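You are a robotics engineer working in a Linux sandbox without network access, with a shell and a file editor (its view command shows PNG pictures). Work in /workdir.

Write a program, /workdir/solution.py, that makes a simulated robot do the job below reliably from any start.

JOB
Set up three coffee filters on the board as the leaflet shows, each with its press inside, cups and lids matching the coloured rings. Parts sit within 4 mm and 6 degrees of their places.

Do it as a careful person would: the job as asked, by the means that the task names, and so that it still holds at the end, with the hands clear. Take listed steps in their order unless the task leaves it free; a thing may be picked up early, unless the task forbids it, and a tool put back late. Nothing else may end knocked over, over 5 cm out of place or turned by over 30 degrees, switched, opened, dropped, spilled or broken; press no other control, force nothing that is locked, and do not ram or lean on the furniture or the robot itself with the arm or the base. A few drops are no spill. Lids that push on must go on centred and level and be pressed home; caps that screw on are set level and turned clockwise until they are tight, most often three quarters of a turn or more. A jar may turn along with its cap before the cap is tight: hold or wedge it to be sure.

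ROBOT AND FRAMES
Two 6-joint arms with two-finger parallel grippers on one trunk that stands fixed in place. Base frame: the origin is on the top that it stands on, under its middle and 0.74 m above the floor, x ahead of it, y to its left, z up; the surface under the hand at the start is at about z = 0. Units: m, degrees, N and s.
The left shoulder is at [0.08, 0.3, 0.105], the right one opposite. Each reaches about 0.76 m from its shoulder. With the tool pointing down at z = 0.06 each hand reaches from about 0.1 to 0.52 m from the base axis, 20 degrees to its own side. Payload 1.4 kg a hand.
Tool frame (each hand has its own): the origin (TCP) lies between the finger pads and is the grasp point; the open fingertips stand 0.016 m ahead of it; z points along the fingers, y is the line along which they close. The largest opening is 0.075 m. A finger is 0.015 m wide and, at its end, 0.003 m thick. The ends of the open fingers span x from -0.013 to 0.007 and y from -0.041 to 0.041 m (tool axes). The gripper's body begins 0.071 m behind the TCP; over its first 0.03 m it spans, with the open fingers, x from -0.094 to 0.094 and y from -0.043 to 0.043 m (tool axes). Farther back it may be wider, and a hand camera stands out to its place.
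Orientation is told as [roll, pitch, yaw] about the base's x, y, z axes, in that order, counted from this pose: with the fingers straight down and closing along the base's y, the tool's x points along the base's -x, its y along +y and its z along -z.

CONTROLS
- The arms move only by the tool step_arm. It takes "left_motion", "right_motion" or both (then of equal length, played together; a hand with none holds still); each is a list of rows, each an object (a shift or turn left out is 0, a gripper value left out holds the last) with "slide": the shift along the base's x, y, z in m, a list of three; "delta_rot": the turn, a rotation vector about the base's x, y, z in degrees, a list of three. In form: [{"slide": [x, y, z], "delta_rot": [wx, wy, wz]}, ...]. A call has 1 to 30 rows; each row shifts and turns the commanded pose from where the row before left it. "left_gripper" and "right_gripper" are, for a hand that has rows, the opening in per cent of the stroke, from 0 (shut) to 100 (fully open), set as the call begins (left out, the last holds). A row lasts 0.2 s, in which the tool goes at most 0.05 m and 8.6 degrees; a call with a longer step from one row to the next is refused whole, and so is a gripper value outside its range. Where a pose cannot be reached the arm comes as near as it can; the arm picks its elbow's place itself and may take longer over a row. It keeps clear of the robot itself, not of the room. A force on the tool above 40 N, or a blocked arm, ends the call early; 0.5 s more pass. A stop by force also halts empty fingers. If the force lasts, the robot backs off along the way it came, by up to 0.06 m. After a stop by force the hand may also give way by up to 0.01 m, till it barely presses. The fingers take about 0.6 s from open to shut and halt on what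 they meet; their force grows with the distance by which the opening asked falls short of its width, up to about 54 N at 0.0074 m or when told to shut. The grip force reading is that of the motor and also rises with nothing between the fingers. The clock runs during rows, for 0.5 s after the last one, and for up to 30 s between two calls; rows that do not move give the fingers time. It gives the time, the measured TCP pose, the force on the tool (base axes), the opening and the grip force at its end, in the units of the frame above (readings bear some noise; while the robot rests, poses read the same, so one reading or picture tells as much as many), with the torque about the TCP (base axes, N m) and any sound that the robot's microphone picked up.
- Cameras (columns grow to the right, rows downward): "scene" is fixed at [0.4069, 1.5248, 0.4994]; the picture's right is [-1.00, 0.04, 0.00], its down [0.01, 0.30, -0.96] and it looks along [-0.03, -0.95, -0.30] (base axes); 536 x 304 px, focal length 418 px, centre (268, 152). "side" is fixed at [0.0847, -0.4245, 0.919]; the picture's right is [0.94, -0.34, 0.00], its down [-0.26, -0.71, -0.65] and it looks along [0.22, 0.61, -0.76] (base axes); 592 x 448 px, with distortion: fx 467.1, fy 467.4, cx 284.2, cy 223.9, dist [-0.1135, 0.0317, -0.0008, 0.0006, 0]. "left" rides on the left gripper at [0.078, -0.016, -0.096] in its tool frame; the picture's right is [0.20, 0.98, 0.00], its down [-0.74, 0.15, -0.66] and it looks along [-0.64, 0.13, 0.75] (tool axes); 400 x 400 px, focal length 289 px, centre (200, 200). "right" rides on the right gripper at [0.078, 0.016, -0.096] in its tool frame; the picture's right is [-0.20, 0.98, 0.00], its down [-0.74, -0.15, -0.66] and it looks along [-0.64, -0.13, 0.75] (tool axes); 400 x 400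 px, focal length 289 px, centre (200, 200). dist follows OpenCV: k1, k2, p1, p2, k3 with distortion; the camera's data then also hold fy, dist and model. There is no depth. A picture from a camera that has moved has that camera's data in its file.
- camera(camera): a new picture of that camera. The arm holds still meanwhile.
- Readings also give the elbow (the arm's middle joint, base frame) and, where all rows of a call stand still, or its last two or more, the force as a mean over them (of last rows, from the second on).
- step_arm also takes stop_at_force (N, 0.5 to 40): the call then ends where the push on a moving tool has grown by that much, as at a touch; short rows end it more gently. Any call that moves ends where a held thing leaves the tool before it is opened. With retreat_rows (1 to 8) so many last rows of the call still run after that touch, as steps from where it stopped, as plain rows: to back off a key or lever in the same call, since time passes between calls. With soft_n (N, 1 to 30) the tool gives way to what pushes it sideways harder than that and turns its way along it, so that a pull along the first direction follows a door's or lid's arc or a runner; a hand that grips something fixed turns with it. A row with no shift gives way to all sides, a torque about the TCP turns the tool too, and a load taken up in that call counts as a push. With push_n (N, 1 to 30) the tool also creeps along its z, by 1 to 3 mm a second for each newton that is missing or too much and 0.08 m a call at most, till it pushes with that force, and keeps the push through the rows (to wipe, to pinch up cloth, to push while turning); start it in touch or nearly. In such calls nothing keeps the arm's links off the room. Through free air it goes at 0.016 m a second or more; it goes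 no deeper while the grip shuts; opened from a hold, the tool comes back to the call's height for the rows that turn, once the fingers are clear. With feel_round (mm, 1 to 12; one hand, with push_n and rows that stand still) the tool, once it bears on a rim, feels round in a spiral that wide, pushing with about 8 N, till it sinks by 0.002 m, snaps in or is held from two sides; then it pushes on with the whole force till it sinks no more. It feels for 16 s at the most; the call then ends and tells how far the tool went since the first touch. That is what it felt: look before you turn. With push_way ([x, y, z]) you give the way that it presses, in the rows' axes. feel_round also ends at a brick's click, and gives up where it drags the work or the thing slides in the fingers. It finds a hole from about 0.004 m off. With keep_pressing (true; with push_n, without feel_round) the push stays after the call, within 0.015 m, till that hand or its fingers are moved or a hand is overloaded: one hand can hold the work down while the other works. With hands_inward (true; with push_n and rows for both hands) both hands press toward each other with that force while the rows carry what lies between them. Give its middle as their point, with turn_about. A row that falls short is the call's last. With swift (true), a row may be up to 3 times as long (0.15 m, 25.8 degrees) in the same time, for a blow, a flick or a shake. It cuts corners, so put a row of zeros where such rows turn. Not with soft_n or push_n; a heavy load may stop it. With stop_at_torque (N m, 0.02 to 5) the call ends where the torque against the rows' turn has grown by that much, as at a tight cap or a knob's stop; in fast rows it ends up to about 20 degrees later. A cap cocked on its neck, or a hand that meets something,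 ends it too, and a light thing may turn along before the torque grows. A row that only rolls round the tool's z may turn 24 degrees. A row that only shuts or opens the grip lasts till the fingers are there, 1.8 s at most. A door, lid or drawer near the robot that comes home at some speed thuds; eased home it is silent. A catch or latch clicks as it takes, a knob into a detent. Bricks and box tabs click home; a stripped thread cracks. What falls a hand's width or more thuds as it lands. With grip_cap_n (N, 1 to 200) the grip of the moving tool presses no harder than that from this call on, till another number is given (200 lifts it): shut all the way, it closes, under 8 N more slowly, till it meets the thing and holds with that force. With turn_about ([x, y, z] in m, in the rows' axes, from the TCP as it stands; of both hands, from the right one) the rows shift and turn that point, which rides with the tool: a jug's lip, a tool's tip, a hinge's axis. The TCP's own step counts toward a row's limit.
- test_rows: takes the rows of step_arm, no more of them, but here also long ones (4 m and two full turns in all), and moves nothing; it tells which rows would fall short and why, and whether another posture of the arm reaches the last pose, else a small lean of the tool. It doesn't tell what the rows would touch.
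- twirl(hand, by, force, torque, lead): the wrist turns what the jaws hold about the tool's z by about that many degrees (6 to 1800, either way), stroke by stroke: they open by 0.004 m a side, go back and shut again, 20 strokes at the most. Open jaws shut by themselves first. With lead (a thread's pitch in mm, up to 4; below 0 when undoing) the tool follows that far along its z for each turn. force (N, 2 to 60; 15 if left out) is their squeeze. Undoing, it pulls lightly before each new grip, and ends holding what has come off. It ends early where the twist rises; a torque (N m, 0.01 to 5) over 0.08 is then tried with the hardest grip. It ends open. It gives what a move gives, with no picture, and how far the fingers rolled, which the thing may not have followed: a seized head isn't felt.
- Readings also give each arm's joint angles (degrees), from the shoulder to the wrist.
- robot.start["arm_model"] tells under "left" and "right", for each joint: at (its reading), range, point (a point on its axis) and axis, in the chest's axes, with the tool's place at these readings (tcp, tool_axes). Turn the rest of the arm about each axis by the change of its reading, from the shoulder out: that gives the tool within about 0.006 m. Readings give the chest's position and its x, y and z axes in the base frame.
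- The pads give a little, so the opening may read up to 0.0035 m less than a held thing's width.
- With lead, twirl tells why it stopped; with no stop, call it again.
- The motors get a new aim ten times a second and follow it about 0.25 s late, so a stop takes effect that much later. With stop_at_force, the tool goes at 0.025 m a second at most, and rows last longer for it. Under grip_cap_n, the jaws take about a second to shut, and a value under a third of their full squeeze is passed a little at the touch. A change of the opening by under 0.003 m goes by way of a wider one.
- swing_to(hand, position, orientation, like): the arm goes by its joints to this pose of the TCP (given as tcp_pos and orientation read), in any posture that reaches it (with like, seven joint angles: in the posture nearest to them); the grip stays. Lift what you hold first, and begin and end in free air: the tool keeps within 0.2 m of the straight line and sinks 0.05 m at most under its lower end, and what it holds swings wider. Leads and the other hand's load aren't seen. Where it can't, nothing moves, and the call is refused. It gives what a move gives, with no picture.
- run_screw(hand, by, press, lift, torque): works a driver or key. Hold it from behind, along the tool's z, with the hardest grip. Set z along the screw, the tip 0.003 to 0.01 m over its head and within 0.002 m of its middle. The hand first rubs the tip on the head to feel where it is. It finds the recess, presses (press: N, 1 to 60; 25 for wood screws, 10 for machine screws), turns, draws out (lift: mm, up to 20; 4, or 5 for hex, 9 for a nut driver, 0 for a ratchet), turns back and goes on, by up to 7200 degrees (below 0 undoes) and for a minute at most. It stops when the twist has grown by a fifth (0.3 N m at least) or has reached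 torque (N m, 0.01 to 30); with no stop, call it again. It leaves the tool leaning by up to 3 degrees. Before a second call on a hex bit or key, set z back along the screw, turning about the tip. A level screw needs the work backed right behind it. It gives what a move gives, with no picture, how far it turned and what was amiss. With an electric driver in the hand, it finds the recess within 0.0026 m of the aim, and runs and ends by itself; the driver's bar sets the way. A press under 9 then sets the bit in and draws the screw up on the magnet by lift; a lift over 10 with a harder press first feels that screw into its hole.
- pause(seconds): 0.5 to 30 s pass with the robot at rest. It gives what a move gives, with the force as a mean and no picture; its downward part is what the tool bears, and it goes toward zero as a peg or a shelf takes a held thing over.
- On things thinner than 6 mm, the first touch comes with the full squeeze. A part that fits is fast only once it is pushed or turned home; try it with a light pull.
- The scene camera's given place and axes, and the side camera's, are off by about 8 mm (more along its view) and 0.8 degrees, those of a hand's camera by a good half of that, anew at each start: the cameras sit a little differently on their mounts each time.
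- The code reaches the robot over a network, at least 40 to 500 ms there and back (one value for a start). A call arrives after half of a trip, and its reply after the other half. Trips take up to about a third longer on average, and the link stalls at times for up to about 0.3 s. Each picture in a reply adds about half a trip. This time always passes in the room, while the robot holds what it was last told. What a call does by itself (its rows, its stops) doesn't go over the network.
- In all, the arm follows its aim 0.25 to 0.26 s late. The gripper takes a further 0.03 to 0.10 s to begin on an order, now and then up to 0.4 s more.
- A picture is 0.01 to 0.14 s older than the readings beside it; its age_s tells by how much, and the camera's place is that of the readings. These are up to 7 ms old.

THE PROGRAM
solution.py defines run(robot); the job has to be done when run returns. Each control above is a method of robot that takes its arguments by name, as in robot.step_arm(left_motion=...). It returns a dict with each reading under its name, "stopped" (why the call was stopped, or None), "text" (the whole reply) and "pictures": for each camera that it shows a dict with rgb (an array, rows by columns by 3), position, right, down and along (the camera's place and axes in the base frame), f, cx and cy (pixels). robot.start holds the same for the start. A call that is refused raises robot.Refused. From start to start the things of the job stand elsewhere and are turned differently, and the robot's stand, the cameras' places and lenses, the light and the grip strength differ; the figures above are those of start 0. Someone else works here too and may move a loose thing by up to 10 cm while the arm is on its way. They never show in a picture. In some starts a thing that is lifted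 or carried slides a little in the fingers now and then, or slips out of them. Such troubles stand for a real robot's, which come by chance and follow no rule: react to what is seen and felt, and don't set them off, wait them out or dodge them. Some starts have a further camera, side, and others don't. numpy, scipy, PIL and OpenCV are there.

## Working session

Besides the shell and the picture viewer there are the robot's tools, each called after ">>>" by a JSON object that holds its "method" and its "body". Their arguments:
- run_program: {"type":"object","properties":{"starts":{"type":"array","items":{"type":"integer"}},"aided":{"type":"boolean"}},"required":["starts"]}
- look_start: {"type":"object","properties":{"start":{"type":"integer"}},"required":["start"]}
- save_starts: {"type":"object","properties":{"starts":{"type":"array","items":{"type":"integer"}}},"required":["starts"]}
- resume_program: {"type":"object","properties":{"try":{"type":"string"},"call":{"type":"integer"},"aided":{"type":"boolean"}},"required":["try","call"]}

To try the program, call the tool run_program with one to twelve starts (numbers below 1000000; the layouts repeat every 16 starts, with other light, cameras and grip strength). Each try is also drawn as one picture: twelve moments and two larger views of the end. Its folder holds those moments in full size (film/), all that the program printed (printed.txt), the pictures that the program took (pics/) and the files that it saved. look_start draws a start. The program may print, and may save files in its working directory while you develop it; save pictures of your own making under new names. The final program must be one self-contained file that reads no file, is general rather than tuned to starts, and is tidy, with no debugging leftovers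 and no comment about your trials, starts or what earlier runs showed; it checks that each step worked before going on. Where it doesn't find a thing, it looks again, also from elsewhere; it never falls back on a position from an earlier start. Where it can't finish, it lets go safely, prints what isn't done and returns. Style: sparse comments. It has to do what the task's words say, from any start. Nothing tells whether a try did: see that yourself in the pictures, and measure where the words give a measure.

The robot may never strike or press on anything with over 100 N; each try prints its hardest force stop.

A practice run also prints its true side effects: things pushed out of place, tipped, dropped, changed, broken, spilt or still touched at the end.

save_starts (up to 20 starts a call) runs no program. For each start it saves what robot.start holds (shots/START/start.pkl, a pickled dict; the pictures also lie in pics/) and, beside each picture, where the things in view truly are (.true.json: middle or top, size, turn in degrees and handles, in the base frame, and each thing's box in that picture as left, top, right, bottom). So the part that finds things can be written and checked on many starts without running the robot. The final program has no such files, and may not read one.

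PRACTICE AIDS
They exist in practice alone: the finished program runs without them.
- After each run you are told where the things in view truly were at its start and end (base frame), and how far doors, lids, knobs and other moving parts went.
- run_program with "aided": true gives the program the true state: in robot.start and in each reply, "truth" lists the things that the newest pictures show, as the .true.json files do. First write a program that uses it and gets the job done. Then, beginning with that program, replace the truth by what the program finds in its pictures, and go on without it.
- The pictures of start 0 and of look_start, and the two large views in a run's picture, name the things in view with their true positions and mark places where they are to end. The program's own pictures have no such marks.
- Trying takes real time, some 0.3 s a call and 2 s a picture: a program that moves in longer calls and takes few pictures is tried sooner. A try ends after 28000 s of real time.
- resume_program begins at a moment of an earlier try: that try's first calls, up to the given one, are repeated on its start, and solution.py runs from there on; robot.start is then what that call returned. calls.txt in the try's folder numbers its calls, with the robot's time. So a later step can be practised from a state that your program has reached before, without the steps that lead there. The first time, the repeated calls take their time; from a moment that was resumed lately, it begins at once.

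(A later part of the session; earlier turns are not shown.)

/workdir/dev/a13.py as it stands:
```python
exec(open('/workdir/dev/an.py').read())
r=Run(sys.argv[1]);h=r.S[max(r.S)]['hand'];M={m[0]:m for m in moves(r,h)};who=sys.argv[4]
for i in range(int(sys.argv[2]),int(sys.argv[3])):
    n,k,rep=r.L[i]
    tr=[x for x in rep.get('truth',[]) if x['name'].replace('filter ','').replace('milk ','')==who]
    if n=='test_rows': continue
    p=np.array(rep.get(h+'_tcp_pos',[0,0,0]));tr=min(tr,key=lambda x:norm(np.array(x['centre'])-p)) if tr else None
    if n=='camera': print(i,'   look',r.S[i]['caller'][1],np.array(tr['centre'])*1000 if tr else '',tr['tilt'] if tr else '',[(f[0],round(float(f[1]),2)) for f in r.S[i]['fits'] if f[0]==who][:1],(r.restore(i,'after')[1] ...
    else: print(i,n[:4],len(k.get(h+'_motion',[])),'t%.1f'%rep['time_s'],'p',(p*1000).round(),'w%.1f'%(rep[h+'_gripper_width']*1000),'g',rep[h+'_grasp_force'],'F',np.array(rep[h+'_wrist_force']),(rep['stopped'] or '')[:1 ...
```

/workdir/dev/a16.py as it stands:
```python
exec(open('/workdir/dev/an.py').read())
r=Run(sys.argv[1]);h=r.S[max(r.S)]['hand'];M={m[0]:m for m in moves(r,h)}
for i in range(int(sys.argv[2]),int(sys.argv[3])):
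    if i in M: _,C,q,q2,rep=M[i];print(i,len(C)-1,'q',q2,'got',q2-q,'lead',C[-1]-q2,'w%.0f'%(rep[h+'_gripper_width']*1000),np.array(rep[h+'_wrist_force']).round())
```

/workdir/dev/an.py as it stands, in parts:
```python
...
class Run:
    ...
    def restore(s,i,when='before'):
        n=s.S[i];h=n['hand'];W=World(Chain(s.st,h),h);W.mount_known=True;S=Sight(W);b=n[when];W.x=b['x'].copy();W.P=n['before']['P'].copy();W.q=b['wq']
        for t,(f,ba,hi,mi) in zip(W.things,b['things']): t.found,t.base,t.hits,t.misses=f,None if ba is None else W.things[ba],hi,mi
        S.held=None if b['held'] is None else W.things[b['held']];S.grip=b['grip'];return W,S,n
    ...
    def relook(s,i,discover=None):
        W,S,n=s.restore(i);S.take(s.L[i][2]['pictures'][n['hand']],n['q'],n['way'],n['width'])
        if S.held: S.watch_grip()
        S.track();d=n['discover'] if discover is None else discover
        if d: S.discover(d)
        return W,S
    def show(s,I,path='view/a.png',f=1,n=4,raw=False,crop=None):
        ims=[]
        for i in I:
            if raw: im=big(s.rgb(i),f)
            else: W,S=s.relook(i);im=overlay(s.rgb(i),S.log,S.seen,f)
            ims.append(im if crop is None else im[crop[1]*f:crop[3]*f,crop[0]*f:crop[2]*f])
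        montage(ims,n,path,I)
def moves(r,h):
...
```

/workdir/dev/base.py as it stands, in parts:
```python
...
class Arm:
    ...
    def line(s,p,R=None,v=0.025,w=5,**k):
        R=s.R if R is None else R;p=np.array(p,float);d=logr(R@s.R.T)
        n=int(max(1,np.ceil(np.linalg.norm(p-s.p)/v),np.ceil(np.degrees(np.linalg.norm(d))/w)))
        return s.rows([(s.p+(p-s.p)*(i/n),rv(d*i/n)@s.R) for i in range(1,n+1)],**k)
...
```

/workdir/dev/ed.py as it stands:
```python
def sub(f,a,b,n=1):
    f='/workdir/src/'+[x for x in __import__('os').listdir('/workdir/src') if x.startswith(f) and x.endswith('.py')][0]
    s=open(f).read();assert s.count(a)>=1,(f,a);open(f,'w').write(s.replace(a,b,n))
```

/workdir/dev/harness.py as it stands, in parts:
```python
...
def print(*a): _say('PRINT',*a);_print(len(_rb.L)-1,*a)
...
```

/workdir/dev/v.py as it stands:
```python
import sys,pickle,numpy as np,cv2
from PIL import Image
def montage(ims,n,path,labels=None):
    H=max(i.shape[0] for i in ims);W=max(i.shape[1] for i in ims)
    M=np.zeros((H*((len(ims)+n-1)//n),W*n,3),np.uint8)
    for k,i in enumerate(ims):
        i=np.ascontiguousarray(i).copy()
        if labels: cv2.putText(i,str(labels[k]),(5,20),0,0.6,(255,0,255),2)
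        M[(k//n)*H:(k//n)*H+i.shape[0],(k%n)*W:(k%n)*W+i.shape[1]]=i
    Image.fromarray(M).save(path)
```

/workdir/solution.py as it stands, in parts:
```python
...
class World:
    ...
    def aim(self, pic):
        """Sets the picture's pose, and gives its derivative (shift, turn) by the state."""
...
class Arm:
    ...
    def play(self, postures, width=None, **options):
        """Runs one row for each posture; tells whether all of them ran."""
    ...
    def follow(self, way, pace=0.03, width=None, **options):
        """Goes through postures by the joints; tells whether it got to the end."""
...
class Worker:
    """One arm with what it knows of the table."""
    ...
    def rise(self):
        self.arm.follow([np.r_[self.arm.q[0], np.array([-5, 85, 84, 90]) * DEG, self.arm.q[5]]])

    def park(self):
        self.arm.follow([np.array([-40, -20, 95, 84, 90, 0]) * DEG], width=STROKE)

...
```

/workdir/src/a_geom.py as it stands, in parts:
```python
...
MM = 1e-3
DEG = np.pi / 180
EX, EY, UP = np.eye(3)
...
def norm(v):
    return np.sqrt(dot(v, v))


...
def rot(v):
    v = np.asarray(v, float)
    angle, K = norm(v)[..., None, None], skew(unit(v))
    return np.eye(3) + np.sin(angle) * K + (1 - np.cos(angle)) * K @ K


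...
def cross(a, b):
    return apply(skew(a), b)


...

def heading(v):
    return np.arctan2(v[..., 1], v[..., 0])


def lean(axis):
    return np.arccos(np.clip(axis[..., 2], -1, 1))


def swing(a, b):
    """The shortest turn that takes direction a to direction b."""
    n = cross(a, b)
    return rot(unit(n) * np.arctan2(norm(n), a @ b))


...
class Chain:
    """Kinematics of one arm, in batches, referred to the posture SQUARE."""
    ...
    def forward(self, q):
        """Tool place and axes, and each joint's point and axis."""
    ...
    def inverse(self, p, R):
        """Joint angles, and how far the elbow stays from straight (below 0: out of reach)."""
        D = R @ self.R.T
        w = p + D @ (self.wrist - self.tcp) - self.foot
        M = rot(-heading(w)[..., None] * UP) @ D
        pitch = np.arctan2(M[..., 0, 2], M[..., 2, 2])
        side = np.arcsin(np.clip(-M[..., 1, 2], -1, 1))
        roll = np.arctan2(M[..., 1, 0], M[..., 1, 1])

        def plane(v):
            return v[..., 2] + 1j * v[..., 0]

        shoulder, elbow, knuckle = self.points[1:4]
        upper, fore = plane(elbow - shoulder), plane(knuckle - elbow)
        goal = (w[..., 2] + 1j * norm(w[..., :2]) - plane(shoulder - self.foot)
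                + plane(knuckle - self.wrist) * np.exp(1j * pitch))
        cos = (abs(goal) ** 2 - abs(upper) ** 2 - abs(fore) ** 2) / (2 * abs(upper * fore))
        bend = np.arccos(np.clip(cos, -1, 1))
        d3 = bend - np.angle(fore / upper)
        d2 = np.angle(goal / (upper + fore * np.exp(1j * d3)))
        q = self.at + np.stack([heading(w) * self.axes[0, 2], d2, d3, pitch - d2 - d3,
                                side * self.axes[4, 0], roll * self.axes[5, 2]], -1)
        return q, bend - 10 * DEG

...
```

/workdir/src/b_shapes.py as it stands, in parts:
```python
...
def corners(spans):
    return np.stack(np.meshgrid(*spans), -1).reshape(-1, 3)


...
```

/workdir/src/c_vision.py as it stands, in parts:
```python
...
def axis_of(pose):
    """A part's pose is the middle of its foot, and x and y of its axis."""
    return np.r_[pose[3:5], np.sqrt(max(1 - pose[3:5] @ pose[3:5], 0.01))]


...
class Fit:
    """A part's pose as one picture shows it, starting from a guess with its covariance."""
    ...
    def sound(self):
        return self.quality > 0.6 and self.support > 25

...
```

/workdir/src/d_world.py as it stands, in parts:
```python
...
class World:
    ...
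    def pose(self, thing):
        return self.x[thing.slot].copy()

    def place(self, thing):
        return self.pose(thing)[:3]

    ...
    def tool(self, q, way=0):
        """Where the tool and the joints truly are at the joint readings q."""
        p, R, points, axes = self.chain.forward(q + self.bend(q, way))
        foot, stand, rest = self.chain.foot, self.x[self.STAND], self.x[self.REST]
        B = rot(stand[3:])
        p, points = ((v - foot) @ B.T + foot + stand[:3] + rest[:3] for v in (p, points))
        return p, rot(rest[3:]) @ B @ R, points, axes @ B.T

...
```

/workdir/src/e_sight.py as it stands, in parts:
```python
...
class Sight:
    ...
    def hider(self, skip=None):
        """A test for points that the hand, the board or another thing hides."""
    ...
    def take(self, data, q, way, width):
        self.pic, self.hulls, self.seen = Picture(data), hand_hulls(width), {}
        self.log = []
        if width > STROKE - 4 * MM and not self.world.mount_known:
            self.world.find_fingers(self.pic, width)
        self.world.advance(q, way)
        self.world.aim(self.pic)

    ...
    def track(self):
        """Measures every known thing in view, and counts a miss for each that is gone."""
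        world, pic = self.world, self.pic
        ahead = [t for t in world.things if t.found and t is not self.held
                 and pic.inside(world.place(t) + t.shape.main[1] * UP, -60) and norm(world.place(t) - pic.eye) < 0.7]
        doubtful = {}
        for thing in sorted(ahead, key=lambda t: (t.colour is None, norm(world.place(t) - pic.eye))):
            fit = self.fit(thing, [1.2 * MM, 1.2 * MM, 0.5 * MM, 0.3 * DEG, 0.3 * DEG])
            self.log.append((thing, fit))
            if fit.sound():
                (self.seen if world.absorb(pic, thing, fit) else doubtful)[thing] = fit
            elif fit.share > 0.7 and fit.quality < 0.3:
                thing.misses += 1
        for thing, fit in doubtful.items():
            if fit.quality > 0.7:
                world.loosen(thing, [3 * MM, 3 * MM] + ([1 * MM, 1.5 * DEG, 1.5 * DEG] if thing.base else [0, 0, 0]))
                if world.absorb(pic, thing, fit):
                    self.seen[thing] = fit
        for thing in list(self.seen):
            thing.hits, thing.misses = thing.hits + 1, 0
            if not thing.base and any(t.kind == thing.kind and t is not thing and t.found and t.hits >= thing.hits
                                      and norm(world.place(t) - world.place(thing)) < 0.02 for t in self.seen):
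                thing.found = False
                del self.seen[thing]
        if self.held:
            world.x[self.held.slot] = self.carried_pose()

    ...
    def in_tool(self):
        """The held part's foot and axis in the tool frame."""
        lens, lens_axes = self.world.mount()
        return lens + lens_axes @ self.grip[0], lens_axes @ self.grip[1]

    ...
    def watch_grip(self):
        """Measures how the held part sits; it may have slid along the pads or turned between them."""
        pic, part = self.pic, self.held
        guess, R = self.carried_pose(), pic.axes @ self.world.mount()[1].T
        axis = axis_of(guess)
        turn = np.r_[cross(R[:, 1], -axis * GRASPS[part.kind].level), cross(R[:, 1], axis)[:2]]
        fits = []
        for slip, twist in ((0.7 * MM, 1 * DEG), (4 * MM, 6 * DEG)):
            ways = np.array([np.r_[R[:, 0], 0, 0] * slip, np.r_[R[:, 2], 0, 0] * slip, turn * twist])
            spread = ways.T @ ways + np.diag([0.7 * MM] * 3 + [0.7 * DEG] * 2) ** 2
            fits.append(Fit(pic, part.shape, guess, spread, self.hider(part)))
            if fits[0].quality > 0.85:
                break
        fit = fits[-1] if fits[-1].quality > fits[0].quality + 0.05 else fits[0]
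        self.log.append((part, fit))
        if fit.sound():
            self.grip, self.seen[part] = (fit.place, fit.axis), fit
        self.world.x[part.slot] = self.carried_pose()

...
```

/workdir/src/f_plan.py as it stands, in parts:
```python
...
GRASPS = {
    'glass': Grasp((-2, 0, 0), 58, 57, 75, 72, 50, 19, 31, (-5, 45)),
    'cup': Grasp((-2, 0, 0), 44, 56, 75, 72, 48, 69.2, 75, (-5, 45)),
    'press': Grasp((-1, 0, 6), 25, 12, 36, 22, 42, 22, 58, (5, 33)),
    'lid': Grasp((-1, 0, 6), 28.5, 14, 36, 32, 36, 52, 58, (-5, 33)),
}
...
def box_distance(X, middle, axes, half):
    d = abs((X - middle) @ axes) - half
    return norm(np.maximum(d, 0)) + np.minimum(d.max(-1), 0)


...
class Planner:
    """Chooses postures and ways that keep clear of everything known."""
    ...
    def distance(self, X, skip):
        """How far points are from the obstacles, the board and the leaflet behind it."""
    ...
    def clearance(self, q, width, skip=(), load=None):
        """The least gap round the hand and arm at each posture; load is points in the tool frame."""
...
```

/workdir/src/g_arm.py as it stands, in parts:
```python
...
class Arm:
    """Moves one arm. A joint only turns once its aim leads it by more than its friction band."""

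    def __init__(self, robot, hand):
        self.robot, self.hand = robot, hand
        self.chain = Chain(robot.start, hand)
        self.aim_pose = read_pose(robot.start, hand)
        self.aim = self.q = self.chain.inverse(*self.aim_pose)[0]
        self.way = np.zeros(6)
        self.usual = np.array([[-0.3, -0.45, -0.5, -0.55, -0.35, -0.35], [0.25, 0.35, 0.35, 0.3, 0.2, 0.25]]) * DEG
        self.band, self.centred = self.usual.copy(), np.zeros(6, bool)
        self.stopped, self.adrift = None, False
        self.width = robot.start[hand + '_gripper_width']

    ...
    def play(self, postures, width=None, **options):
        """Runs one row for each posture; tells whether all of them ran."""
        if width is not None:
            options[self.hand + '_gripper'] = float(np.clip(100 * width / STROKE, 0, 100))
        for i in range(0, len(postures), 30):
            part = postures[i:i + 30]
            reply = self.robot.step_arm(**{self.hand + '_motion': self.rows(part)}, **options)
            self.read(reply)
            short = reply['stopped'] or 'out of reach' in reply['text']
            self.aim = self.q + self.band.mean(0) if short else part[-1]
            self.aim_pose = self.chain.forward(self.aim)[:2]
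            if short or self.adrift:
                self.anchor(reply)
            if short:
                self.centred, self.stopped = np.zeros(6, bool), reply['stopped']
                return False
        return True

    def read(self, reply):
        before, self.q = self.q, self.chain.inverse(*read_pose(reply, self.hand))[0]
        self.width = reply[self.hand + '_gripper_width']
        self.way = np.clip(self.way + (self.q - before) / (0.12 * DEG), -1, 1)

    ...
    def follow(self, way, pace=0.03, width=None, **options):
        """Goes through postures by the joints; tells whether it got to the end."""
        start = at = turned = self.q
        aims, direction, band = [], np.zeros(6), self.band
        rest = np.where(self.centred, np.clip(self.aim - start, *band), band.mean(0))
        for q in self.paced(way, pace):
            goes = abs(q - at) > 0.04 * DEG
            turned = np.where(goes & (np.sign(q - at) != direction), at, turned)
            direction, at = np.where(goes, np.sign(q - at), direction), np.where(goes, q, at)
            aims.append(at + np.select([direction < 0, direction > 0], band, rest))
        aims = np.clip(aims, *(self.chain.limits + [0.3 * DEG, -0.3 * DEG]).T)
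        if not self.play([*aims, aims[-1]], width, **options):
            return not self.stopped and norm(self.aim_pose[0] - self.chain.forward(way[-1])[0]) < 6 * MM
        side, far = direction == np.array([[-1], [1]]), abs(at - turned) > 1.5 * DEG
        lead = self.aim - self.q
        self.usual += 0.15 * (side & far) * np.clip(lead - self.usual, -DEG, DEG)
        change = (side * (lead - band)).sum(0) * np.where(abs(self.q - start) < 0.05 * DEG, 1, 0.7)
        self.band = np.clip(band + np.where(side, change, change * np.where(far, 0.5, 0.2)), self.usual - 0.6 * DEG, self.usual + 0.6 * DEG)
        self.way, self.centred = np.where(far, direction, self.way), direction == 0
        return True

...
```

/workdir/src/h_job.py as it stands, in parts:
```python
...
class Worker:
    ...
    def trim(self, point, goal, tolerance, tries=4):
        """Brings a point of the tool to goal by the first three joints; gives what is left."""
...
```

```bash
cd /workdir; python - <<'E'
exec(open('/workdir/dev/an.py').read())
for name,i in (('015_start31',121),('015_start28',148),('015_start26',175)):
    r=Run(name);j=max(k for k in r.S if k<=i);W,S,n=r.restore(j,'after');p,R=W.tool(n['q'],n['way'])[:2]
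    print(name,j,n['caller'],'q',n['q']/DEG,'p',p*1000,'held',S.held,S.in_tool() if S.held else '', W.pose(S.held)*1000 if S.held else '')
    print([ (k,r.L[k][0],[len(v) for a,v in r.L[k][1].items() if 'motion' in a]) for k in range(i-3,i+4)])
E
awk '$1>=160 && $1<=190' runs/015_start26/notes.txt; python dev/a16.py 015_start26 168 188;  python dev/a16.py 015_start31 120 135
```

```text
015_start31 121 ['set_up', 'place'] q [ 2.3 24.9 67.5 72.6 90.5  1.9] p [457.2 289.3 151.7] held red cup (array([-0. ,  0. ,  0.1]), array([ 0.,  0., -1.])) [ 475.8  289.6  102.  -265.2   10.9]
[(118, 'test_rows', [26]), (119, 'step_arm', [30]), (120, 'step_arm', [14]), (121, 'camera', []), (122, 'step_arm', [2]), (123, 'camera', []), (124, 'step_arm', [2])]
015_start28 148 ['place', 'lower'] q [ 6.6 40.3 45.3 83.  89.1  1.9] p [481.4 254.8 139.1] held red cup (array([ 0., -0.,  0.]), array([-0.2,  0. , -1. ])) [480.9 254.8  94.    8.3   1.1]
[(145, 'camera', []), (146, 'step_arm', [8]), (147, 'step_arm', [7]), (148, 'camera', []), (149, 'test_rows', [17]), (150, 'step_arm', [25]), (151, 'camera', [])]
015_start26 175 ['pick', 'leave'] q [-29.8  53.8  26.9  73.3  88.4  -4. ] p [ 499.1 -561.7  113.7] held None  
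[(172, 'step_arm', [24]), (173, 'camera', []), (174, 'step_arm', [10]), (175, 'camera', []), (176, 'test_rows', [10]), (177, 'step_arm', [9]), (178, 'camera', [])]
160 t338 sunk gold cup [-0.3, 0.2, 0.3]
161 t338 down gold cup [0.4, 0.1, 0.6] True 0.5
164 t344 left gold cup [-0.5, 0.0, 0.5] True 0.3
167 t352 PRINT the green cup is not where it was
167 t352 search green cup
175 t374 PRINT the arm was stopped
184 t390 grasp green cup [3.7, -2.1, 9.7]
186 t393 PRINT the fingers did not get round the green cup
169 24 q [   3.8   22.4   45.6   84.8  130.6 -105.9] got [  33.9  -32.    15.1   19.4   42.1 -102.4] lead [ 0.3 -0.5 -0.1  0.   0.5 -0.2] w0 [ 0. -1. -1.]
172 24 q [-29.9  55.3  30.5  65.1  88.5  -4.1] got [-33.8  32.9 -15.2 -19.7 -42.1 101.8] lead [-0.1  1.2 -1.   0.3 -0.2  0.7] w74 [-5.  2. -2.]
174 10 q [-29.8  53.8  26.9  73.3  88.4  -4. ] got [ 0.2 -1.5 -3.5  8.2 -0.1  0.1] lead [ 0.1  0.6 -5.2  2.3  0.2  0.5] w74 [-10.   6.  -7.]
177 9 q [-28.8  52.6  33.8  62.6  93.2   6.6] got [  1.   -1.2   6.9 -10.7   4.7  10.6] lead [-0.3  0.9  0.2  0.3 -0.1 -0.3] w74 [-3.  2.  0.]
179 12 q [-29.9  59.6  33.2  56.8  92.9   5.7] got [-1.2  7.1 -0.6 -5.8 -0.3 -1. ] lead [-0.1  1.  -0.2 -0.1 -0.1 -0.3] w74 [ 1. -0.  1.]
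181 2 q [-29.8  60.3  32.7  57.3  93.    5.6] got [ 0.2  0.7 -0.6  0.5  0.1 -0.1] lead [ 0.1  0.5  0.6 -0.3  0.1  0.1] w74 [-5.  3. -2.]
182 2 q [-29.5  60.2  32.8  57.   93.2   5.6] got [ 0.2 -0.1  0.1 -0.4  0.2  0. ] lead [ 0.1 -0.4 -0.5  0.3 -0.1  0.1] w74 [ 7. -3. -0.]
183 2 q [-29.7  59.5  34.7  56.7  92.9   5.6] got [-0.2 -0.7  1.9 -0.3 -0.2 -0. ] lead [ 0.2 -0.1 -1.5  0.6  0.2  0.1] w74 [-3.  1. -0.]
184 7 q [-29.7  60.   34.8  56.5  93.    5.6] got [ 0.   0.4  0.1 -0.2  0.1  0. ] lead [ 0.1  0.3 -2.   0.7  0.1  0.1] w74 [ 4. -2.  1.]
185 10 q [-29.4  53.5  35.8  62.2  93.2   6.1] got [ 0.3 -6.5  0.9  5.7  0.2  0.4] lead [ 0.3 -0.6 -0.3 -0.1  0.4  0.4] w74 [-1.  1. -1.]
120 14 q [ 2.3 24.9 67.5 72.6 90.5  1.9] got [-26.5  20.3 -19.2  -2.5   4.9  18.6] lead [ 0.2  0.9 -1.2 -0.   0.1  0.1] w55 [ 0. -0. -0.]
122 2 q [ 2.3 25.3 65.2 75.  90.5  1.9] got [-0.   0.5 -2.4  2.4 -0.  -0. ] lead [ 0.1  0.8 -1.2  0.7  0.2  0. ] w55 [-3. -1. -1.]
124 2 q [ 2.3 25.4 64.5 75.6 90.7  2. ] got [ 0.   0.1 -0.7  0.6  0.2  0. ] lead [ 0.   0.2 -0.6  0.2 -0.  -0. ] w55 [0. 0. 0.]
126 2 q [ 2.2 25.2 67.3 73.2 90.6  2. ] got [-0.1 -0.3  2.9 -2.4 -0.1  0. ] lead [ 0.1 -0.5 -0.4  0.2  0.2 -0. ] w55 [4. 0. 2.]
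128 2 q [ 2.4 25.2 66.7 74.1 90.7  2. ] got [ 0.1  0.  -0.6  0.9  0.1  0. ] lead [-0.   1.  -1.7  0.8  0.1 -0.1] w55 [-5.  0. -4.]
130 30 q [ 46.8  13.1  78.9  83.3  98.8 -71.7] got [ 44.5 -12.1  12.2   9.2   8.1 -73.7] lead [ 0.4 -0.5 -0.  -0.1  0.7 -0.3] w55 [ 2. -1.  1.]
131 19 q [ 70.8  31.6  81.   75.3 100.4 -51.5] got [23.9 18.5  2.1 -8.   1.5 20.2] lead [ 0.2  0.7 -0.3 -0.1  0.1  0.2] w55 [-0.  2. -1.]
133 7 q [ 70.7  31.   85.   71.3 100.  -51.6] got [-0.1 -0.6  3.9 -4.1 -0.4 -0.1] lead [ 0.1 -0.5  0.   0.   0.1 -0.1] w55 [ 0. -0. -0.]
```

```bash
cd /workdir; python dev/a13.py 015_start31 113 122 'red cup'; cat > dev/p_trim.py <<'E'

def run(robot):
    import pickle
    ws=[Worker(robot,h) for h in ('left','right')]
    for w in ws: w.rise()
    w=ws[0];ws[1].park();A=w.arm;out=[];rng=np.random.default_rng(1)
    for k,q0 in enumerate(([-60,50,32,55,90,0],[-60,45,43,55,90,0],[-60,25,65,65,90,0],[-60,0,105,50,90,0])):
        q0=np.array(q0)*DEG;A.follow([q0]);a0=A.aim.copy()
        for j in (2,1):
            for d in np.r_[np.arange(0,2.1,0.25),np.arange(2,-2.1,-0.25),np.arange(-2,0.1,0.25)]:
                a=a0+np.eye(6)[j]*d*DEG;A.play([a,a]);out.append(('ramp',k,j,A.aim/DEG,A.q/DEG))
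        for n in (1,3,6,10):
            for i in range(14):
                a=a0+np.r_[rng.uniform(-1,1,3)*[0.6,1.2,1.2],0,0,0]*DEG;b=A.aim
                s=np.arange(1,n+1)[:,None]/n
                A.play([*(b+s*(a-b)),a]);out.append(('rand',k,n,A.aim/DEG,A.q/DEG))
    pickle.dump(out,open('trim.pkl','wb'))
E
cat src/*.py dev/p_trim.py > solution.py
```

```text
113 step 7 t211.3 p [ 16. 179.  44.] w74.5 g 0.0 F [ 0.7 -0.1  0.6]  []
114 step 6 t214.1 p [ 16. 179.  43.] w55.8 g 20.6 F [ 1.1 -0.5 -0.6]  []
115    look pick [ 16. 176.  29.] 0 [('red cup', 0.98)] [ 9.1 -0.2 41.3]
116 step 8 t216.7 p [ 19. 180.  70.] w55.8 g 20.6 F [-1.7 -0.5 -5.3]  []
117    look pick [ 19. 176.  56.] 1 [('red cup', 0.98)] [ 9.4 -0.3 41.1]
119 step 30 t226.1 p [325. 154. 179.] w55.2 g 22.7 F [ 1.1 -0.4  0.8]  []
120 step 14 t229.6 p [458. 284. 151.] w55.2 g 22.4 F [ 0.5 -0.3 -0.4]  []
121    look place [462. 284. 133.] 28 [('red cup', 0.64)] [-4.8  0.  52.8]
```

>>> {"method": "run_program", "body": {"starts": [31], "aided": true}}

```text
start 31: the program ran to its end; ended at 731 s after 511 calls; force stops 0; side effects: none; picture: runs/016_start31/film.png
truly, at the start (base frame, m): milk glass middle [0.497, 0.513, 0.038], turned -145.0 degrees; red filter cup middle [0.016, 0.174, 0.029], turned -139.0 degrees; filter press middle [0.316, 0.346, 0.014], turned -146.0 degrees; red filter lid middle [0.215, 0.19, 0.014], turned -131.0 degrees; milk glass middle [0.269, -0.005, 0.038], turned -158.0 degrees; gold filter cup middle [0.637, 0.32, 0.029], turned -108.0 degrees; filter press middle [0.249, 0.305, 0.014], turned -134.0 degrees; gold filter lid middle [0.141, 0.09, 0.014], turned -146.0 degrees; milk glass middle [0.536, 0.371, 0.038], turned -147.0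 degrees; green filter cup middle [0.212, -0.126, 0.029], turned -132.0 degrees; filter press middle [0.378, 0.396, 0.014], turned -122.0 degrees; green filter lid middle [0.449, 0.442, 0.014], turned -142.0 degrees; coffee board middle [0.385, 0.209, 0.016], turned -135.0 degrees; condensed milk tin middle [0.364, -0.421, 0.043], turned -117.0 degrees; roast coffee tin middle [0.293, -0.491, 0.043], turned -113.0 degrees; leaflet middle [0.637, -0.002, 0.133], turned -148.0 degrees
truly, at the end (base frame, m): milk glass middle [0.497, 0.513, 0.038], turned -145.0 degrees; red filter cup middle [0.016, 0.174, 0.029], turned -139.0 degrees; filter press middle [0.316, 0.346, 0.014], turned -146.0 degrees; red filter lid middle [0.215, 0.19, 0.014], turned -131.0 degrees; milk glass middle [0.269, -0.005, 0.038], turned -158.0 degrees; gold filter cup middle [0.637, 0.32, 0.029], turned -108.0 degrees; filter press middle [0.249, 0.305, 0.014], turned -134.0 degrees; gold filter lid middle [0.141, 0.09, 0.014], turned -146.0 degrees; milk glass middle [0.536, 0.371, 0.038], turned -147.0 degrees; green filter cup middle [0.212, -0.126, 0.029], turned -132.0 degrees; filter press middle [0.378, 0.396, 0.014], turned -122.0 degrees; green filter lid middle [0.449, 0.442, 0.014], turned -142.0 degrees; roast coffee tin middle [0.293, -0.491, 0.043], turned -113.0 degrees; condensed milk tin middle [0.364, -0.421, 0.043], turned -117.0 degrees; peppercorn tin middle [0.032, -0.753, 0.043], turned -157.0 degrees; coffee board middle [0.385, 0.209, 0.016], turned -135.0 degrees
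```

```bash
cd /workdir; cat > dev/plot.py <<'E'
import numpy as np,cv2
def panel(series,title='',W=400,H=300,xl=None,yl=None):
    im=np.full((H,W,3),255,np.uint8);A=np.vstack([np.c_[s[0],s[1]] for s in series]);x0,x1=xl or (A[:,0].min(),A[:,0].max());y0,y1=yl or (A[:,1].min(),A[:,1].max())
    f=lambda x,y:(int(30+(x-x0)/(x1-x0+1e-9)*(W-40)),int(H-20-(y-y0)/(y1-y0+1e-9)*(H-40)))
    for v in np.linspace(y0,y1,5): cv2.line(im,f(x0,v),f(x1,v),(225,225,225));cv2.putText(im,'%.1f'%v,(0,f(x0,v)[1]),0,0.35,(0,0,0))
    for v in np.linspace(x0,x1,5): cv2.line(im,f(v,y0),f(v,y1),(225,225,225));cv2.putText(im,'%.1f'%v,(f(v,y0)[0]-10,H-5),0,0.35,(0,0,0))
    for s,c in zip(series,[(200,0,0),(0,0,220),(0,150,0),(0,150,200),(150,0,150),(90,90,90)]*9):
        P=[f(a,b) for a,b in zip(s[0],s[1])]
        for p in P: cv2.circle(im,p,2,c,-1)
        if len(s)>2: cv2.polylines(im,[np.array(P)],False,c)
    cv2.putText(im,title,(35,12),0,0.45,(0,0,0));return im
def grid(ims,n,path='/workdir/view/a.png'):
    ims=ims+[ims[0]*0+255]*(-len(ims)%n);cv2.imwrite(path,np.vstack([np.hstack(ims[i:i+n]) for i in range(0,len(ims),n)]))
E
python - <<'E'
import pickle,sys;sys.path.insert(0,'/workdir/dev');from plot import *
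o=pickle.load(open('/workdir/runs/016_start31/trim.pkl','rb'));ims=[]
for j in (2,1):
    for k in range(4):
        D=[x for x in o if x[:3]==('ramp',k,j)];a=np.array([x[3] for x in D]);q=np.array([x[4] for x in D])
        ims.append(panel([(a[:,j]-a[0,j],q[:,i]-q[0,i],1) for i in (1,2,3)],'posture %d joint %d'%(k,j),380,300,(-2,2),(-3,3)))
for k in range(4):
    S=[]
    for n in (1,3,6,10):
        I=[i for i,x in enumerate(o) if x[:3]==('rand',k,n)];S.append(([o[i][3][2]-o[i-1][4][2] for i in I],[o[i][3][2]-o[i][4][2] for i in I]))
    ims.append(panel(S,'elbow lead vs asked',380,300,(-4,4),(-2,2)))
grid(ims,4)
E
```

```text
(no output)
```

View /workdir/view/a.png

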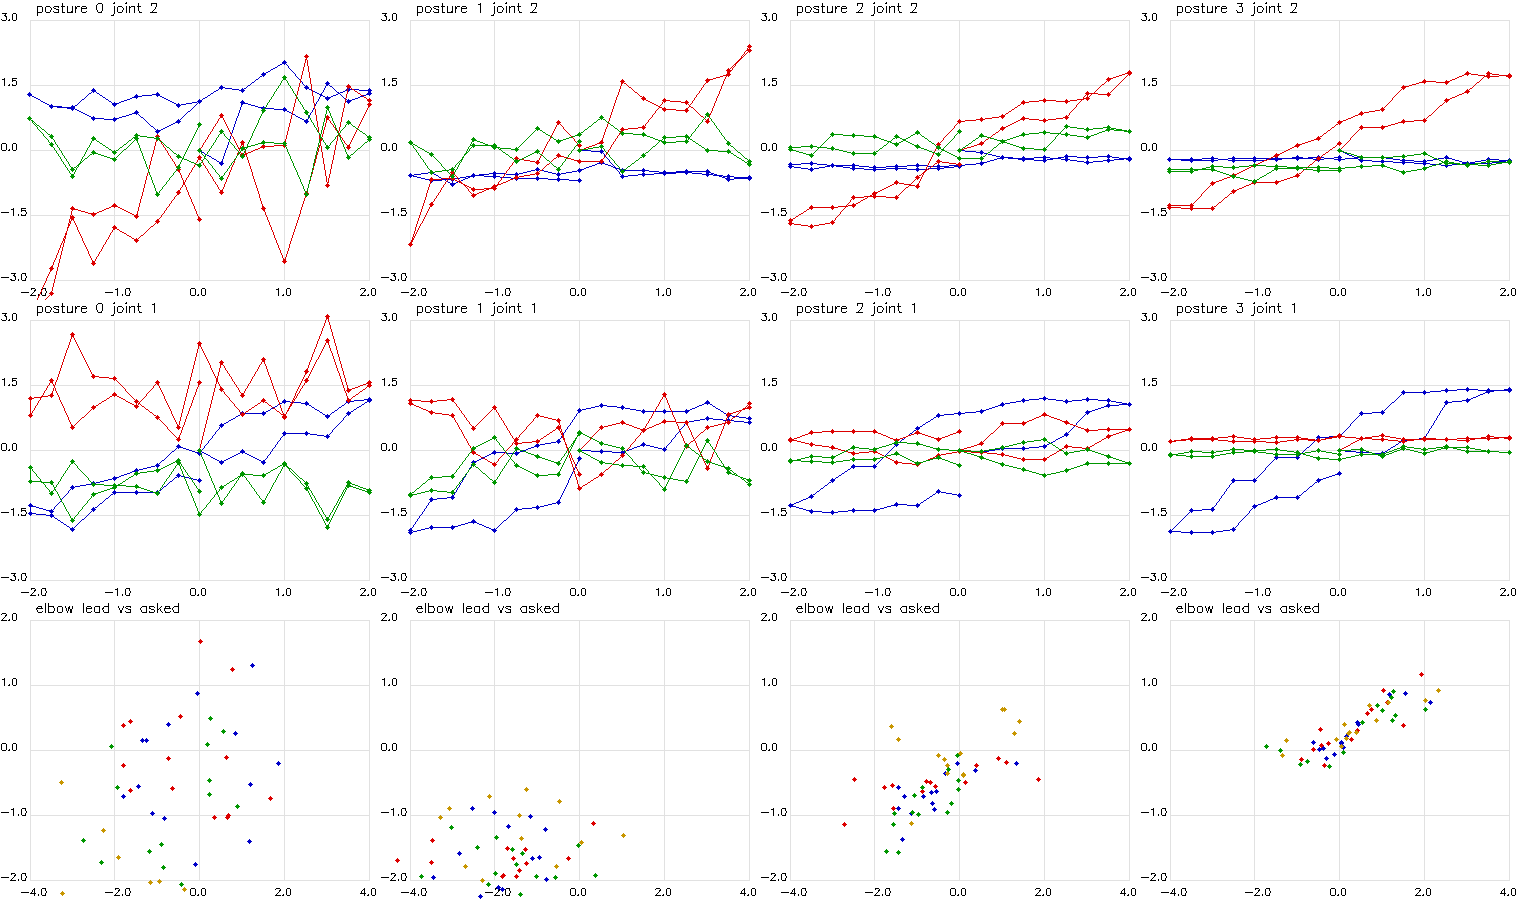

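```bash
cd /workdir; cat > dev/t17.py <<'E'
exec(open('/workdir/dev/lib.py').read())
np.set_printoptions(precision=2)
o=pickle.load(open('/workdir/runs/016_start31/trim.pkl','rb'));st=pickle.load(open('/workdir/shots/31/start.pkl','rb'));ch=Chain(st,'left')
D=[x for x in o if x[0]=='ramp' and x[1]==0];a=np.array([x[3] for x in D])*DEG;q=np.array([x[4] for x in D])*DEG
p,R=ch.forward(a)[:2];y=((q-a)[:,2]-(q-a)[:,3])/DEG;y-=y.mean()
def score(p2,R2=R):
    d=(ch.inverse(p2,R2)[0]-a)/DEG;d=d[:,2]-d[:,3];return np.corrcoef(d,y)[0,1],d.std()
print('y std',y.std())
for g in (1e-3,5e-4,2e-3):
    print('abs',g,max((score(np.round((p+off)/g)*g-off),tuple((off*1000).round(2))) for off in corners([np.arange(0,1,0.1)*g]*3)))
for g in (1e-3,5e-4,1e-4):
    print('rows',g,score(p[0]+np.r_[np.zeros((1,3)),np.cumsum(np.round(np.diff(p,axis=0)/g)*g,0)]))
E
python dev/t17.py
```

```text
y std 1.3667810046712232
abs 0.001 ((np.float64(0.24410972340867024), np.float64(0.563377717870193)), (np.float64(0.6), np.float64(0.7), np.float64(0.3)))
abs 0.0005 ((np.float64(0.32614738503182666), np.float64(0.3153014717938292)), (np.float64(0.3), np.float64(0.45), np.float64(0.1)))
abs 0.002 ((np.float64(0.20405409607175098), np.float64(1.1264899886898874)), (np.float64(0.8), np.float64(0.2), np.float64(1.8)))
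rows 0.001 (np.float64(0.14998798732191207), np.float64(1.4299684947468783))
rows 0.0005 (np.float64(0.1939415370593602), np.float64(1.1506733906591602))
rows 0.0001 (np.float64(0.13432638257675628), np.float64(0.1758709605550206))
```

```bash
cd /workdir; python - <<'E'
exec(open('/workdir/dev/an.py').read())
r=Run('015_start31');h='left';M={m[0]:m for m in moves(r,h)};W,S,n=r.restore(117,'after');P=Planner(W,S)
foot,up=S.in_tool();a=np.arange(8)*np.pi/4;load=foot+0.039*np.c_[np.cos(a),np.sin(a),0*a]@swing(UP,up).T
C=np.r_[M[119][1],M[120][1]]*DEG;p,R=W.tool(C)[:2];X=p[:,None]+load@R.transpose(0,2,1)
print(W.chain.foot)
for k in range(0,len(C),2): print(k,((p[k]+R[k]@foot)*1000).round(),'lean %.0f'%(lean(R[k]@up)/DEG),'gap %.0f'%(P.clearance(C[k:k+1],0.056,[S.held],load)[0]*1000),'load-obst %.0f'%(P.distance(X[k],[S.held]).min()*1000),'plate %.0f'%(box_distance(X[k],W.chain.foot,np.eye(3),[0.036,0.1,0.02]).min()*1000))
r.show([115,117,121],f=1,n=3)
E
```

```text
[0.1 0.3 0. ]
0 [ 22. 179.  32.] lean 1 gap 10 load-obst 84 plate 12
2 [ 22. 172.  49.] lean 0 gap 24 load-obst 79 plate 29
4 [ 26. 159.  83.] lean 0 gap 46 load-obst 67 plate 63
6 [ 41. 146.  91.] lean 0 gap 43 load-obst 59 plate 73
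8 [ 57. 128.  99.] lean 1 gap 50 load-obst 55 plate 85
10 [ 76. 118. 105.] lean 1 gap 55 load-obst 55 plate 95
12 [ 97. 110. 111.] lean 1 gap 61 load-obst 63 plate 105
14 [119. 103. 117.] lean 1 gap 61 load-obst 77 plate 115
16 [143.  99. 121.] lean 1 gap 73 load-obst 91 plate 125
18 [169.  98. 125.] lean 1 gap 84 load-obst 90 plate 137
20 [195.  99. 129.] lean 1 gap 67 load-obst 67 plate 150
22 [223. 103. 132.] lean 1 gap 48 load-obst 48 plate 165
24 [250. 112. 134.] lean 1 gap 41 load-obst 41 plate 180
26 [278. 123. 136.] lean 1 gap 42 load-obst 42 plate 197
28 [305. 138. 137.] lean 1 gap 43 load-obst 43 plate 215
30 [332. 156. 137.] lean 1 gap 43 load-obst 43 plate 233
32 [344. 167. 137.] lean 1 gap 43 load-obst 43 plate 243
34 [369. 191. 136.] lean 1 gap 43 load-obst 43 plate 263
36 [391. 218. 135.] lean 1 gap 41 load-obst 41 plate 283
38 [410. 249. 133.] lean 1 gap 39 load-obst 39 plate 299
40 [427. 283. 131.] lean 0 gap 37 load-obst 37 plate 312
42 [448. 296. 121.] lean 1 gap 27 load-obst 27 plate 329
44 [464. 288. 109.] lean 1 gap 16 load-obst 16 plate 341
```

View /workdir/view/a.png

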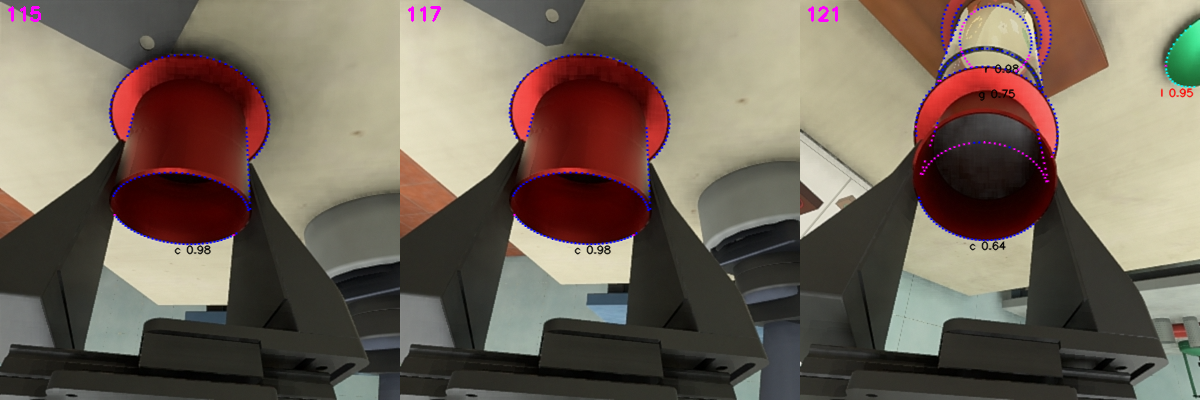

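```bash
cd /workdir; awk '$1>=420' runs/015_start28/notes.txt | cut -c1-130 | grep -v "^ " | tail -12;  python dev/a16.py 015_start28 455 470; awk '$1>=280 && $1<=300' runs/015_start26/notes.txt | cut -c1-130; python dev/a16.py 015_start22 52 60
```

```text
421 t620 hover red cup [-7.2, 0.6, -9.6] False
427 t632 hover red cup [-6.9, 0.5, -9.6] False
433 t643 hover red cup [-6.5, 0.4, -9.4] False
436 t649 sunk red cup [19.3, -1.7, 16.7]
437 t649 down red cup [19.6, -1.6, 17.4] False 9.1
446 t664 hover red cup [-6.9, 0.8, -9.8] False
452 t676 hover red cup [-6.8, 0.3, -8.7] False
458 t687 hover red cup [-6.5, 0.4, -8.4] False
464 t698 hover red cup [-7.0, 0.9, -8.2] False
466 t701 Traceback (most recent call last):
Refused: row 1 steps farther than a row can; nothing moved
466 t701 END wall 1789 cpu 76
455 8 q [ 6.6 20.2 76.  56.  88.3  0.9] got [ 0.  -2.5  3.4 -2.8  0.   0. ] lead [ 0.6  1.3  1.4  5.  -0.2  0.6] w54 [ 2. -0.  5.]
456 8 q [ 6.5 18.6 78.4 54.3 88.2  0.8] got [-0.  -1.7  2.4 -1.6 -0.  -0. ] lead [ 0.6  1.   1.8  5.7 -0.2  0.7] w54 [ 2. -0.  6.]
457 8 q [ 6.5 17.1 80.6 52.6 88.2  0.8] got [-0.  -1.5  2.2 -1.8 -0.  -0. ] lead [ 0.7  1.4  1.6  5.8 -0.1  0.7] w54 [1. 0. 5.]
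458 8 q [ 6.5 15.9 82.3 51.3 88.3  0.9] got [ 0.  -1.2  1.7 -1.3  0.1  0.1] lead [ 0.7  1.4  1.7  5.3 -0.2  0.7] w54 [ 2. -0.  5.]
460 9 q [ 6.6 22.5 73.  58.3 88.3  0.9] got [ 0.1  6.6 -9.2  7.1  0.   0. ] lead [ 0.6  4.4  2.4  6.4 -0.2  0.6] w54 [-0.  1. 11.]
461 8 q [ 6.5 20.1 76.2 55.7 88.2  0.8] got [-0.1 -2.3  3.2 -2.6 -0.1 -0.1] lead [ 0.7  1.3  1.7  4.9 -0.1  0.7] w54 [ 2. -0.  6.]
462 8 q [ 6.5 18.3 78.9 53.9 88.3  0.8] got [ 0.1 -1.9  2.7 -1.8  0.   0.1] lead [ 0.6  1.3  1.7  6.  -0.2  0.7] w54 [4. 0. 6.]
463 8 q [ 6.5 16.9 80.9 52.2 88.3  0.9] got [-0.  -1.3  2.  -1.6  0.   0.1] lead [ 0.6  1.3  1.8  5.8 -0.2  0.6] w54 [ 4. -1.  8.]
464 8 q [ 6.4 15.7 82.6 50.9 88.2  0.9] got [-0.1 -1.2  1.8 -1.4 -0.1  0. ] lead [ 0.7  1.4  2.   5.5 -0.1  0.6] w54 [ 4. -1.  7.]
466 9 q [ 6.6 22.4 73.2 58.2 88.4  0.9] got [ 0.2  6.7 -9.4  7.3  0.2 -0. ] lead [ 0.7  4.5  2.4  6.8 -0.3  0.6] w54 [-1.  1. 11.]
281 t564 left press [-0.6, 0.5, -0.0] True 0.2
286 t602 grasp press [-0.1, -0.7, -0.3]
290 t609 PRINT no posture to set the press down
296 t633 hover press [-0.3, -0.4, 0.9] True
297 t633 hover press [-0.3, -0.4, 0.9] True
298 t635 sunk press [0.0, 0.4, -0.3]
299 t635 down press [0.5, 0.9, -0.8] True 0.2
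52 12 q [ 0.2 62.6 23.3 64.  90.2  1.3] got [ 0.   9.7 -7.6 -3.3 -0.1  0. ] lead [ 0.1 -0.4  2.5 -0.7  0.   0. ] w75 [-5.  0. -0.]
54 8 q [ 0.2 62.5 26.  64.1 90.3  1.4] got [ 0.  -0.1  2.7  0.1  0.1  0. ] lead [ 0.  -1.   0.6 -0.4 -0.1 -0.2] w75 [6. 0. 0.]
55 2 q [ 0.3 61.8 25.  64.2 90.2  1.3] got [ 0.1 -0.7 -1.   0.1 -0.1 -0. ] lead [ 0.1 -0.3  0.7 -0.5 -0.1 -0.1] w75 [-3.  1. -1.]
56 7 q [ 0.3 62.2 25.2 64.  90.3  1.3] got [ 0.   0.4  0.2 -0.3  0.1  0. ] lead [ 0.   0.   0.8 -0.2 -0.2 -0.1] w75 [-4.  0.  0.]
57 2 q [ 0.4 62.6 25.2 64.6 90.4  1.3] got [ 0.1  0.4  0.1  0.6  0.1 -0. ] lead [ 0.1 -0.4  1.2 -0.8 -0.2 -0.1] w75 [-4.  0. -1.]
58 10 q [ 0.4 56.7 26.  70.9 90.3  1.3] got [ 0.  -5.9  0.7  6.3 -0.1  0. ] lead [ 0.1 -1.5  1.1 -0.8 -0.1  0.1] w75 [5. 0. 1.]
```

```bash
cd /workdir; cp -r src dev/src_v3; cat > /tmp/e.py <<'E'
exec(open('/workdir/dev/ed.py').read())
sub('a','''"""Joint angles, and how far the elbow stays from straight (below 0: out of reach)."""''','''"""Joint angles, and a margin that shrinks to 0 as the elbow gets too straight to steer."""''')
sub('a','return q, bend - 10 * DEG','return q, (bend - 14 * DEG) / 3.5')
# arm
sub('g','''        self.usual = np.array([[-0.3, -0.45, -0.5, -0.55, -0.35, -0.35], [0.25, 0.35, 0.35, 0.3, 0.2, 0.25]]) * DEG
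        self.band, self.centred = self.usual.copy(), np.zeros(6, bool)
        self.stopped, self.adrift = None, False
''','''        self.usual, self.band, self.centred = self.BAND.copy(), self.BAND.copy(), np.zeros(6, bool)
        self.stopped, self.adrift = None, True
''')
sub('g','''more than its friction band."""
''','''more than its friction band."""
    BAND = np.array([[-0.3, -0.45, -0.5, -0.55, -0.35, -0.35], [0.25, 0.35, 0.35, 0.3, 0.2, 0.25]]) * DEG
''')
sub('g','''        for i in range(0, len(postures), 30):
''','''        n = int(norm(postures[0] - self.aim) / (3 * DEG))
        postures = [*np.linspace(self.aim, postures[0], n + 2)[1:], *postures[1:]] if norm(
            self.chain.forward(postures[0])[0] - self.aim_pose[0]) > 0.04 else postures
        for i in range(0, len(postures), 30):
''') if 0 else None
sub('g','''        self.usual += 0.15 * (side & far) * np.clip(lead - self.usual, -DEG, DEG)
        change = (side * (lead - band)).sum(0) * np.where(abs(self.q - start) < 0.05 * DEG, 1, 0.7)
        self.band = np.clip(band + np.where(side, change, change * np.where(far, 0.5, 0.2)), self.usual - 0.6 * DEG, self.usual + 0.6 * DEG)
''','''        self.usual = within(self.usual + 0.15 * (side & far) * (within(lead, self.usual, DEG) - self.usual), self.BAND, 0.7 * DEG)
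        change = (side * (lead - band)).sum(0) * np.where(abs(self.q - start) < 0.05 * DEG, 1, 0.7)
        # With the elbow nearly straight the lead is mostly noise.
        change[1:4] *= np.interp(self.q[2], [30 * DEG, 55 * DEG], [0.4, 1])
        self.band = within(band + np.where(side, change, change * np.where(far, 0.5, 0.2)), self.usual, 0.9 * DEG)
''')
sub('a','''def heading(v):''','''def within(v, middle, reach):
    return np.clip(v, middle - reach, middle + reach)


def heading(v):''')
# sight
sub('e','''            if fit.sound():
                (self.seen if''','''            if fit.sound() and (thing.kind != 'glass' or fit.share > 0.5):
                (self.seen if''')
sub('e','''            if fit.quality > 0.7:
                world.loosen''','''            if (fit.quality > 0.7 and fit.share > 0.68) if thing.kind == 'glass' else fit.quality > 0.8:
                world.loosen''')
sub('e','''        ahead = [t for t in world.things if t.found and t is not self.held
''','''        covered = [t.base for t in world.things if t.kind == 'cup']
        ahead = [t for t in world.things if t.found and t is not self.held and t not in covered
''')
sub('e','''        axis = axis_of(guess)
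        turn = np.r_[cross(R[:, 1], -axis * GRASPS[part.kind].level), cross(R[:, 1], axis)[:2]]
        fits = []
        for slip, twist in ((0.7 * MM, 1 * DEG), (4 * MM, 6 * DEG)):
            ways = np.array([np.r_[R[:, 0], 0, 0] * slip, np.r_[R[:, 2], 0, 0] * slip, turn * twist])
            spread = ways.T @ ways + np.diag([0.7 * MM] * 3 + [0.7 * DEG] * 2) ** 2
            fits.append(Fit(pic, part.shape, guess, spread, self.hider(part)))
            if fits[0].quality > 0.85:
                break
        fit = fits[-1] if fits[-1].quality > fits[0].quality + 0.05 else fits[0]
        self.log.append((part, fit))
''','''        level, hidden = GRASPS[part.kind].level, self.hider(part)
        pivot = guess[:3] + level * axis_of(guess)

        def attempt(angle, slip, twist):
            axis = rot(angle * R[:, 1]) @ axis_of(guess)
            turn = np.r_[cross(R[:, 1], -axis * level), cross(R[:, 1], axis)[:2]]
            ways = np.array([np.r_[R[:, 0], 0, 0] * slip, np.r_[R[:, 2], 0, 0] * slip, turn * twist])
            spread = ways.T @ ways + np.diag([0.7 * MM] * 3 + [0.7 * DEG] * 2) ** 2
            return Fit(pic, part.shape, np.r_[pivot - level * axis, axis[:2]], spread, hidden)

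        fit = attempt(0, 0.7 * MM, 1 * DEG)
        if fit.quality < (0.72 if part.kind == 'glass' else 0.85):
            other = max((attempt(angle * DEG, 4 * MM, 4 * DEG) for angle in range(-48, 49, 8)),
                        key=lambda f: f.quality * f.support ** 0.2)
            fit = other if other.sound() and other.quality > fit.quality + 0.05 else fit
        self.log.append((part, fit))
''')
E
python /tmp/e.py; python - <<'E'
exec(open('/workdir/dev/an.py').read())
r=Run('015_start31');t0=time.time();W,S=r.relook(121);print(time.time()-t0,W.pose(S.held)*1000,lean(axis_of(W.pose(S.held)))/DEG,S.in_tool(),S.seen[S.held].quality)
# in-grip statistics against the truth
for name in ('015_start18','015_start20','015_start22','015_start26','015_start31'):
    r=Run(name);o=[]
    for i in sorted(r.S):
        if r.S[i]['before']['held'] is None: continue
        W,S,n=r.restore(i);S.take(r.L[i][2]['pictures'][n['hand']],n['q'],n['way'],n['width']);a=S.in_tool();S.watch_grip();b=S.in_tool();f=S.log[-1][1]
        d=norm(a[0]-b[0])*1000;ang=np.degrees(np.arccos(min(1,a[1]@b[1])))
        if d>2 or ang>2 or f.quality<0.68: 
            tr=min([x for x in r.L[i][2]['truth'] if x['name'].endswith(S.held.kind)],key=lambda x:norm(np.array(x['centre'])-W.place(S.held)),default={})
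            o.append('%d %s q%.2f d%.1f a%.1f lean%.0f/%s'%(i,S.held.kind,f.quality,d,ang,lean(axis_of(W.pose(S.held)))/DEG,tr.get('tilt')))
    print(name,len(o),'; '.join(o)[:900])
E
```

```text
0.7339260578155518 [ 477.5  289.3  107.4 -482.     5. ] 28.82013132815731 (array([-0., -0.,  0.]), array([ 0.2,  0. , -1. ])) 0.9314880116475732
015_start18 5 192 press q0.82 d0.5 a2.5 lean1/0; 207 press q0.00 d0.0 a0.0 lean0/0; 233 press q0.94 d14.6 a5.7 lean6/1; 245 press q0.87 d0.3 a2.3 lean0/0; 260 press q0.92 d13.7 a4.8 lean5/1
015_start20 2 31 glass q0.72 d0.6 a2.4 lean5/2; 34 glass q0.73 d0.6 a2.2 lean1/2
015_start22 6 68 glass q0.78 d4.5 a2.0 lean2/0; 156 cup q0.96 d6.6 a2.8 lean4/4; 179 cup q0.94 d4.2 a1.7 lean2/2; 261 press q0.99 d14.7 a4.9 lean5/0; 288 press q0.96 d15.2 a0.7 lean1/0; 319 press q1.00 d14.0 a4.8 lean5/0
015_start26 4 254 press q0.93 d15.5 a3.9 lean4/1; 278 press q0.93 d14.1 a6.6 lean7/0; 324 press q0.88 d16.3 a7.8 lean8/0; 375 lid q0.95 d0.5 a2.0 lean2/1
015_start31 7 121 cup q0.93 d18.6 a28.8 lean29/28; 123 cup q0.94 d6.0 a13.9 lean29/28; 125 cup q0.95 d5.6 a12.5 lean29/28; 248 press q0.97 d15.3 a8.7 lean9/0; 274 press q0.96 d15.5 a10.3 lean11/0; 306 press q0.97 d15.8 a10.4 lean10/0; 324 lid q1.00 d0.2 a2.1 lean1/0
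```

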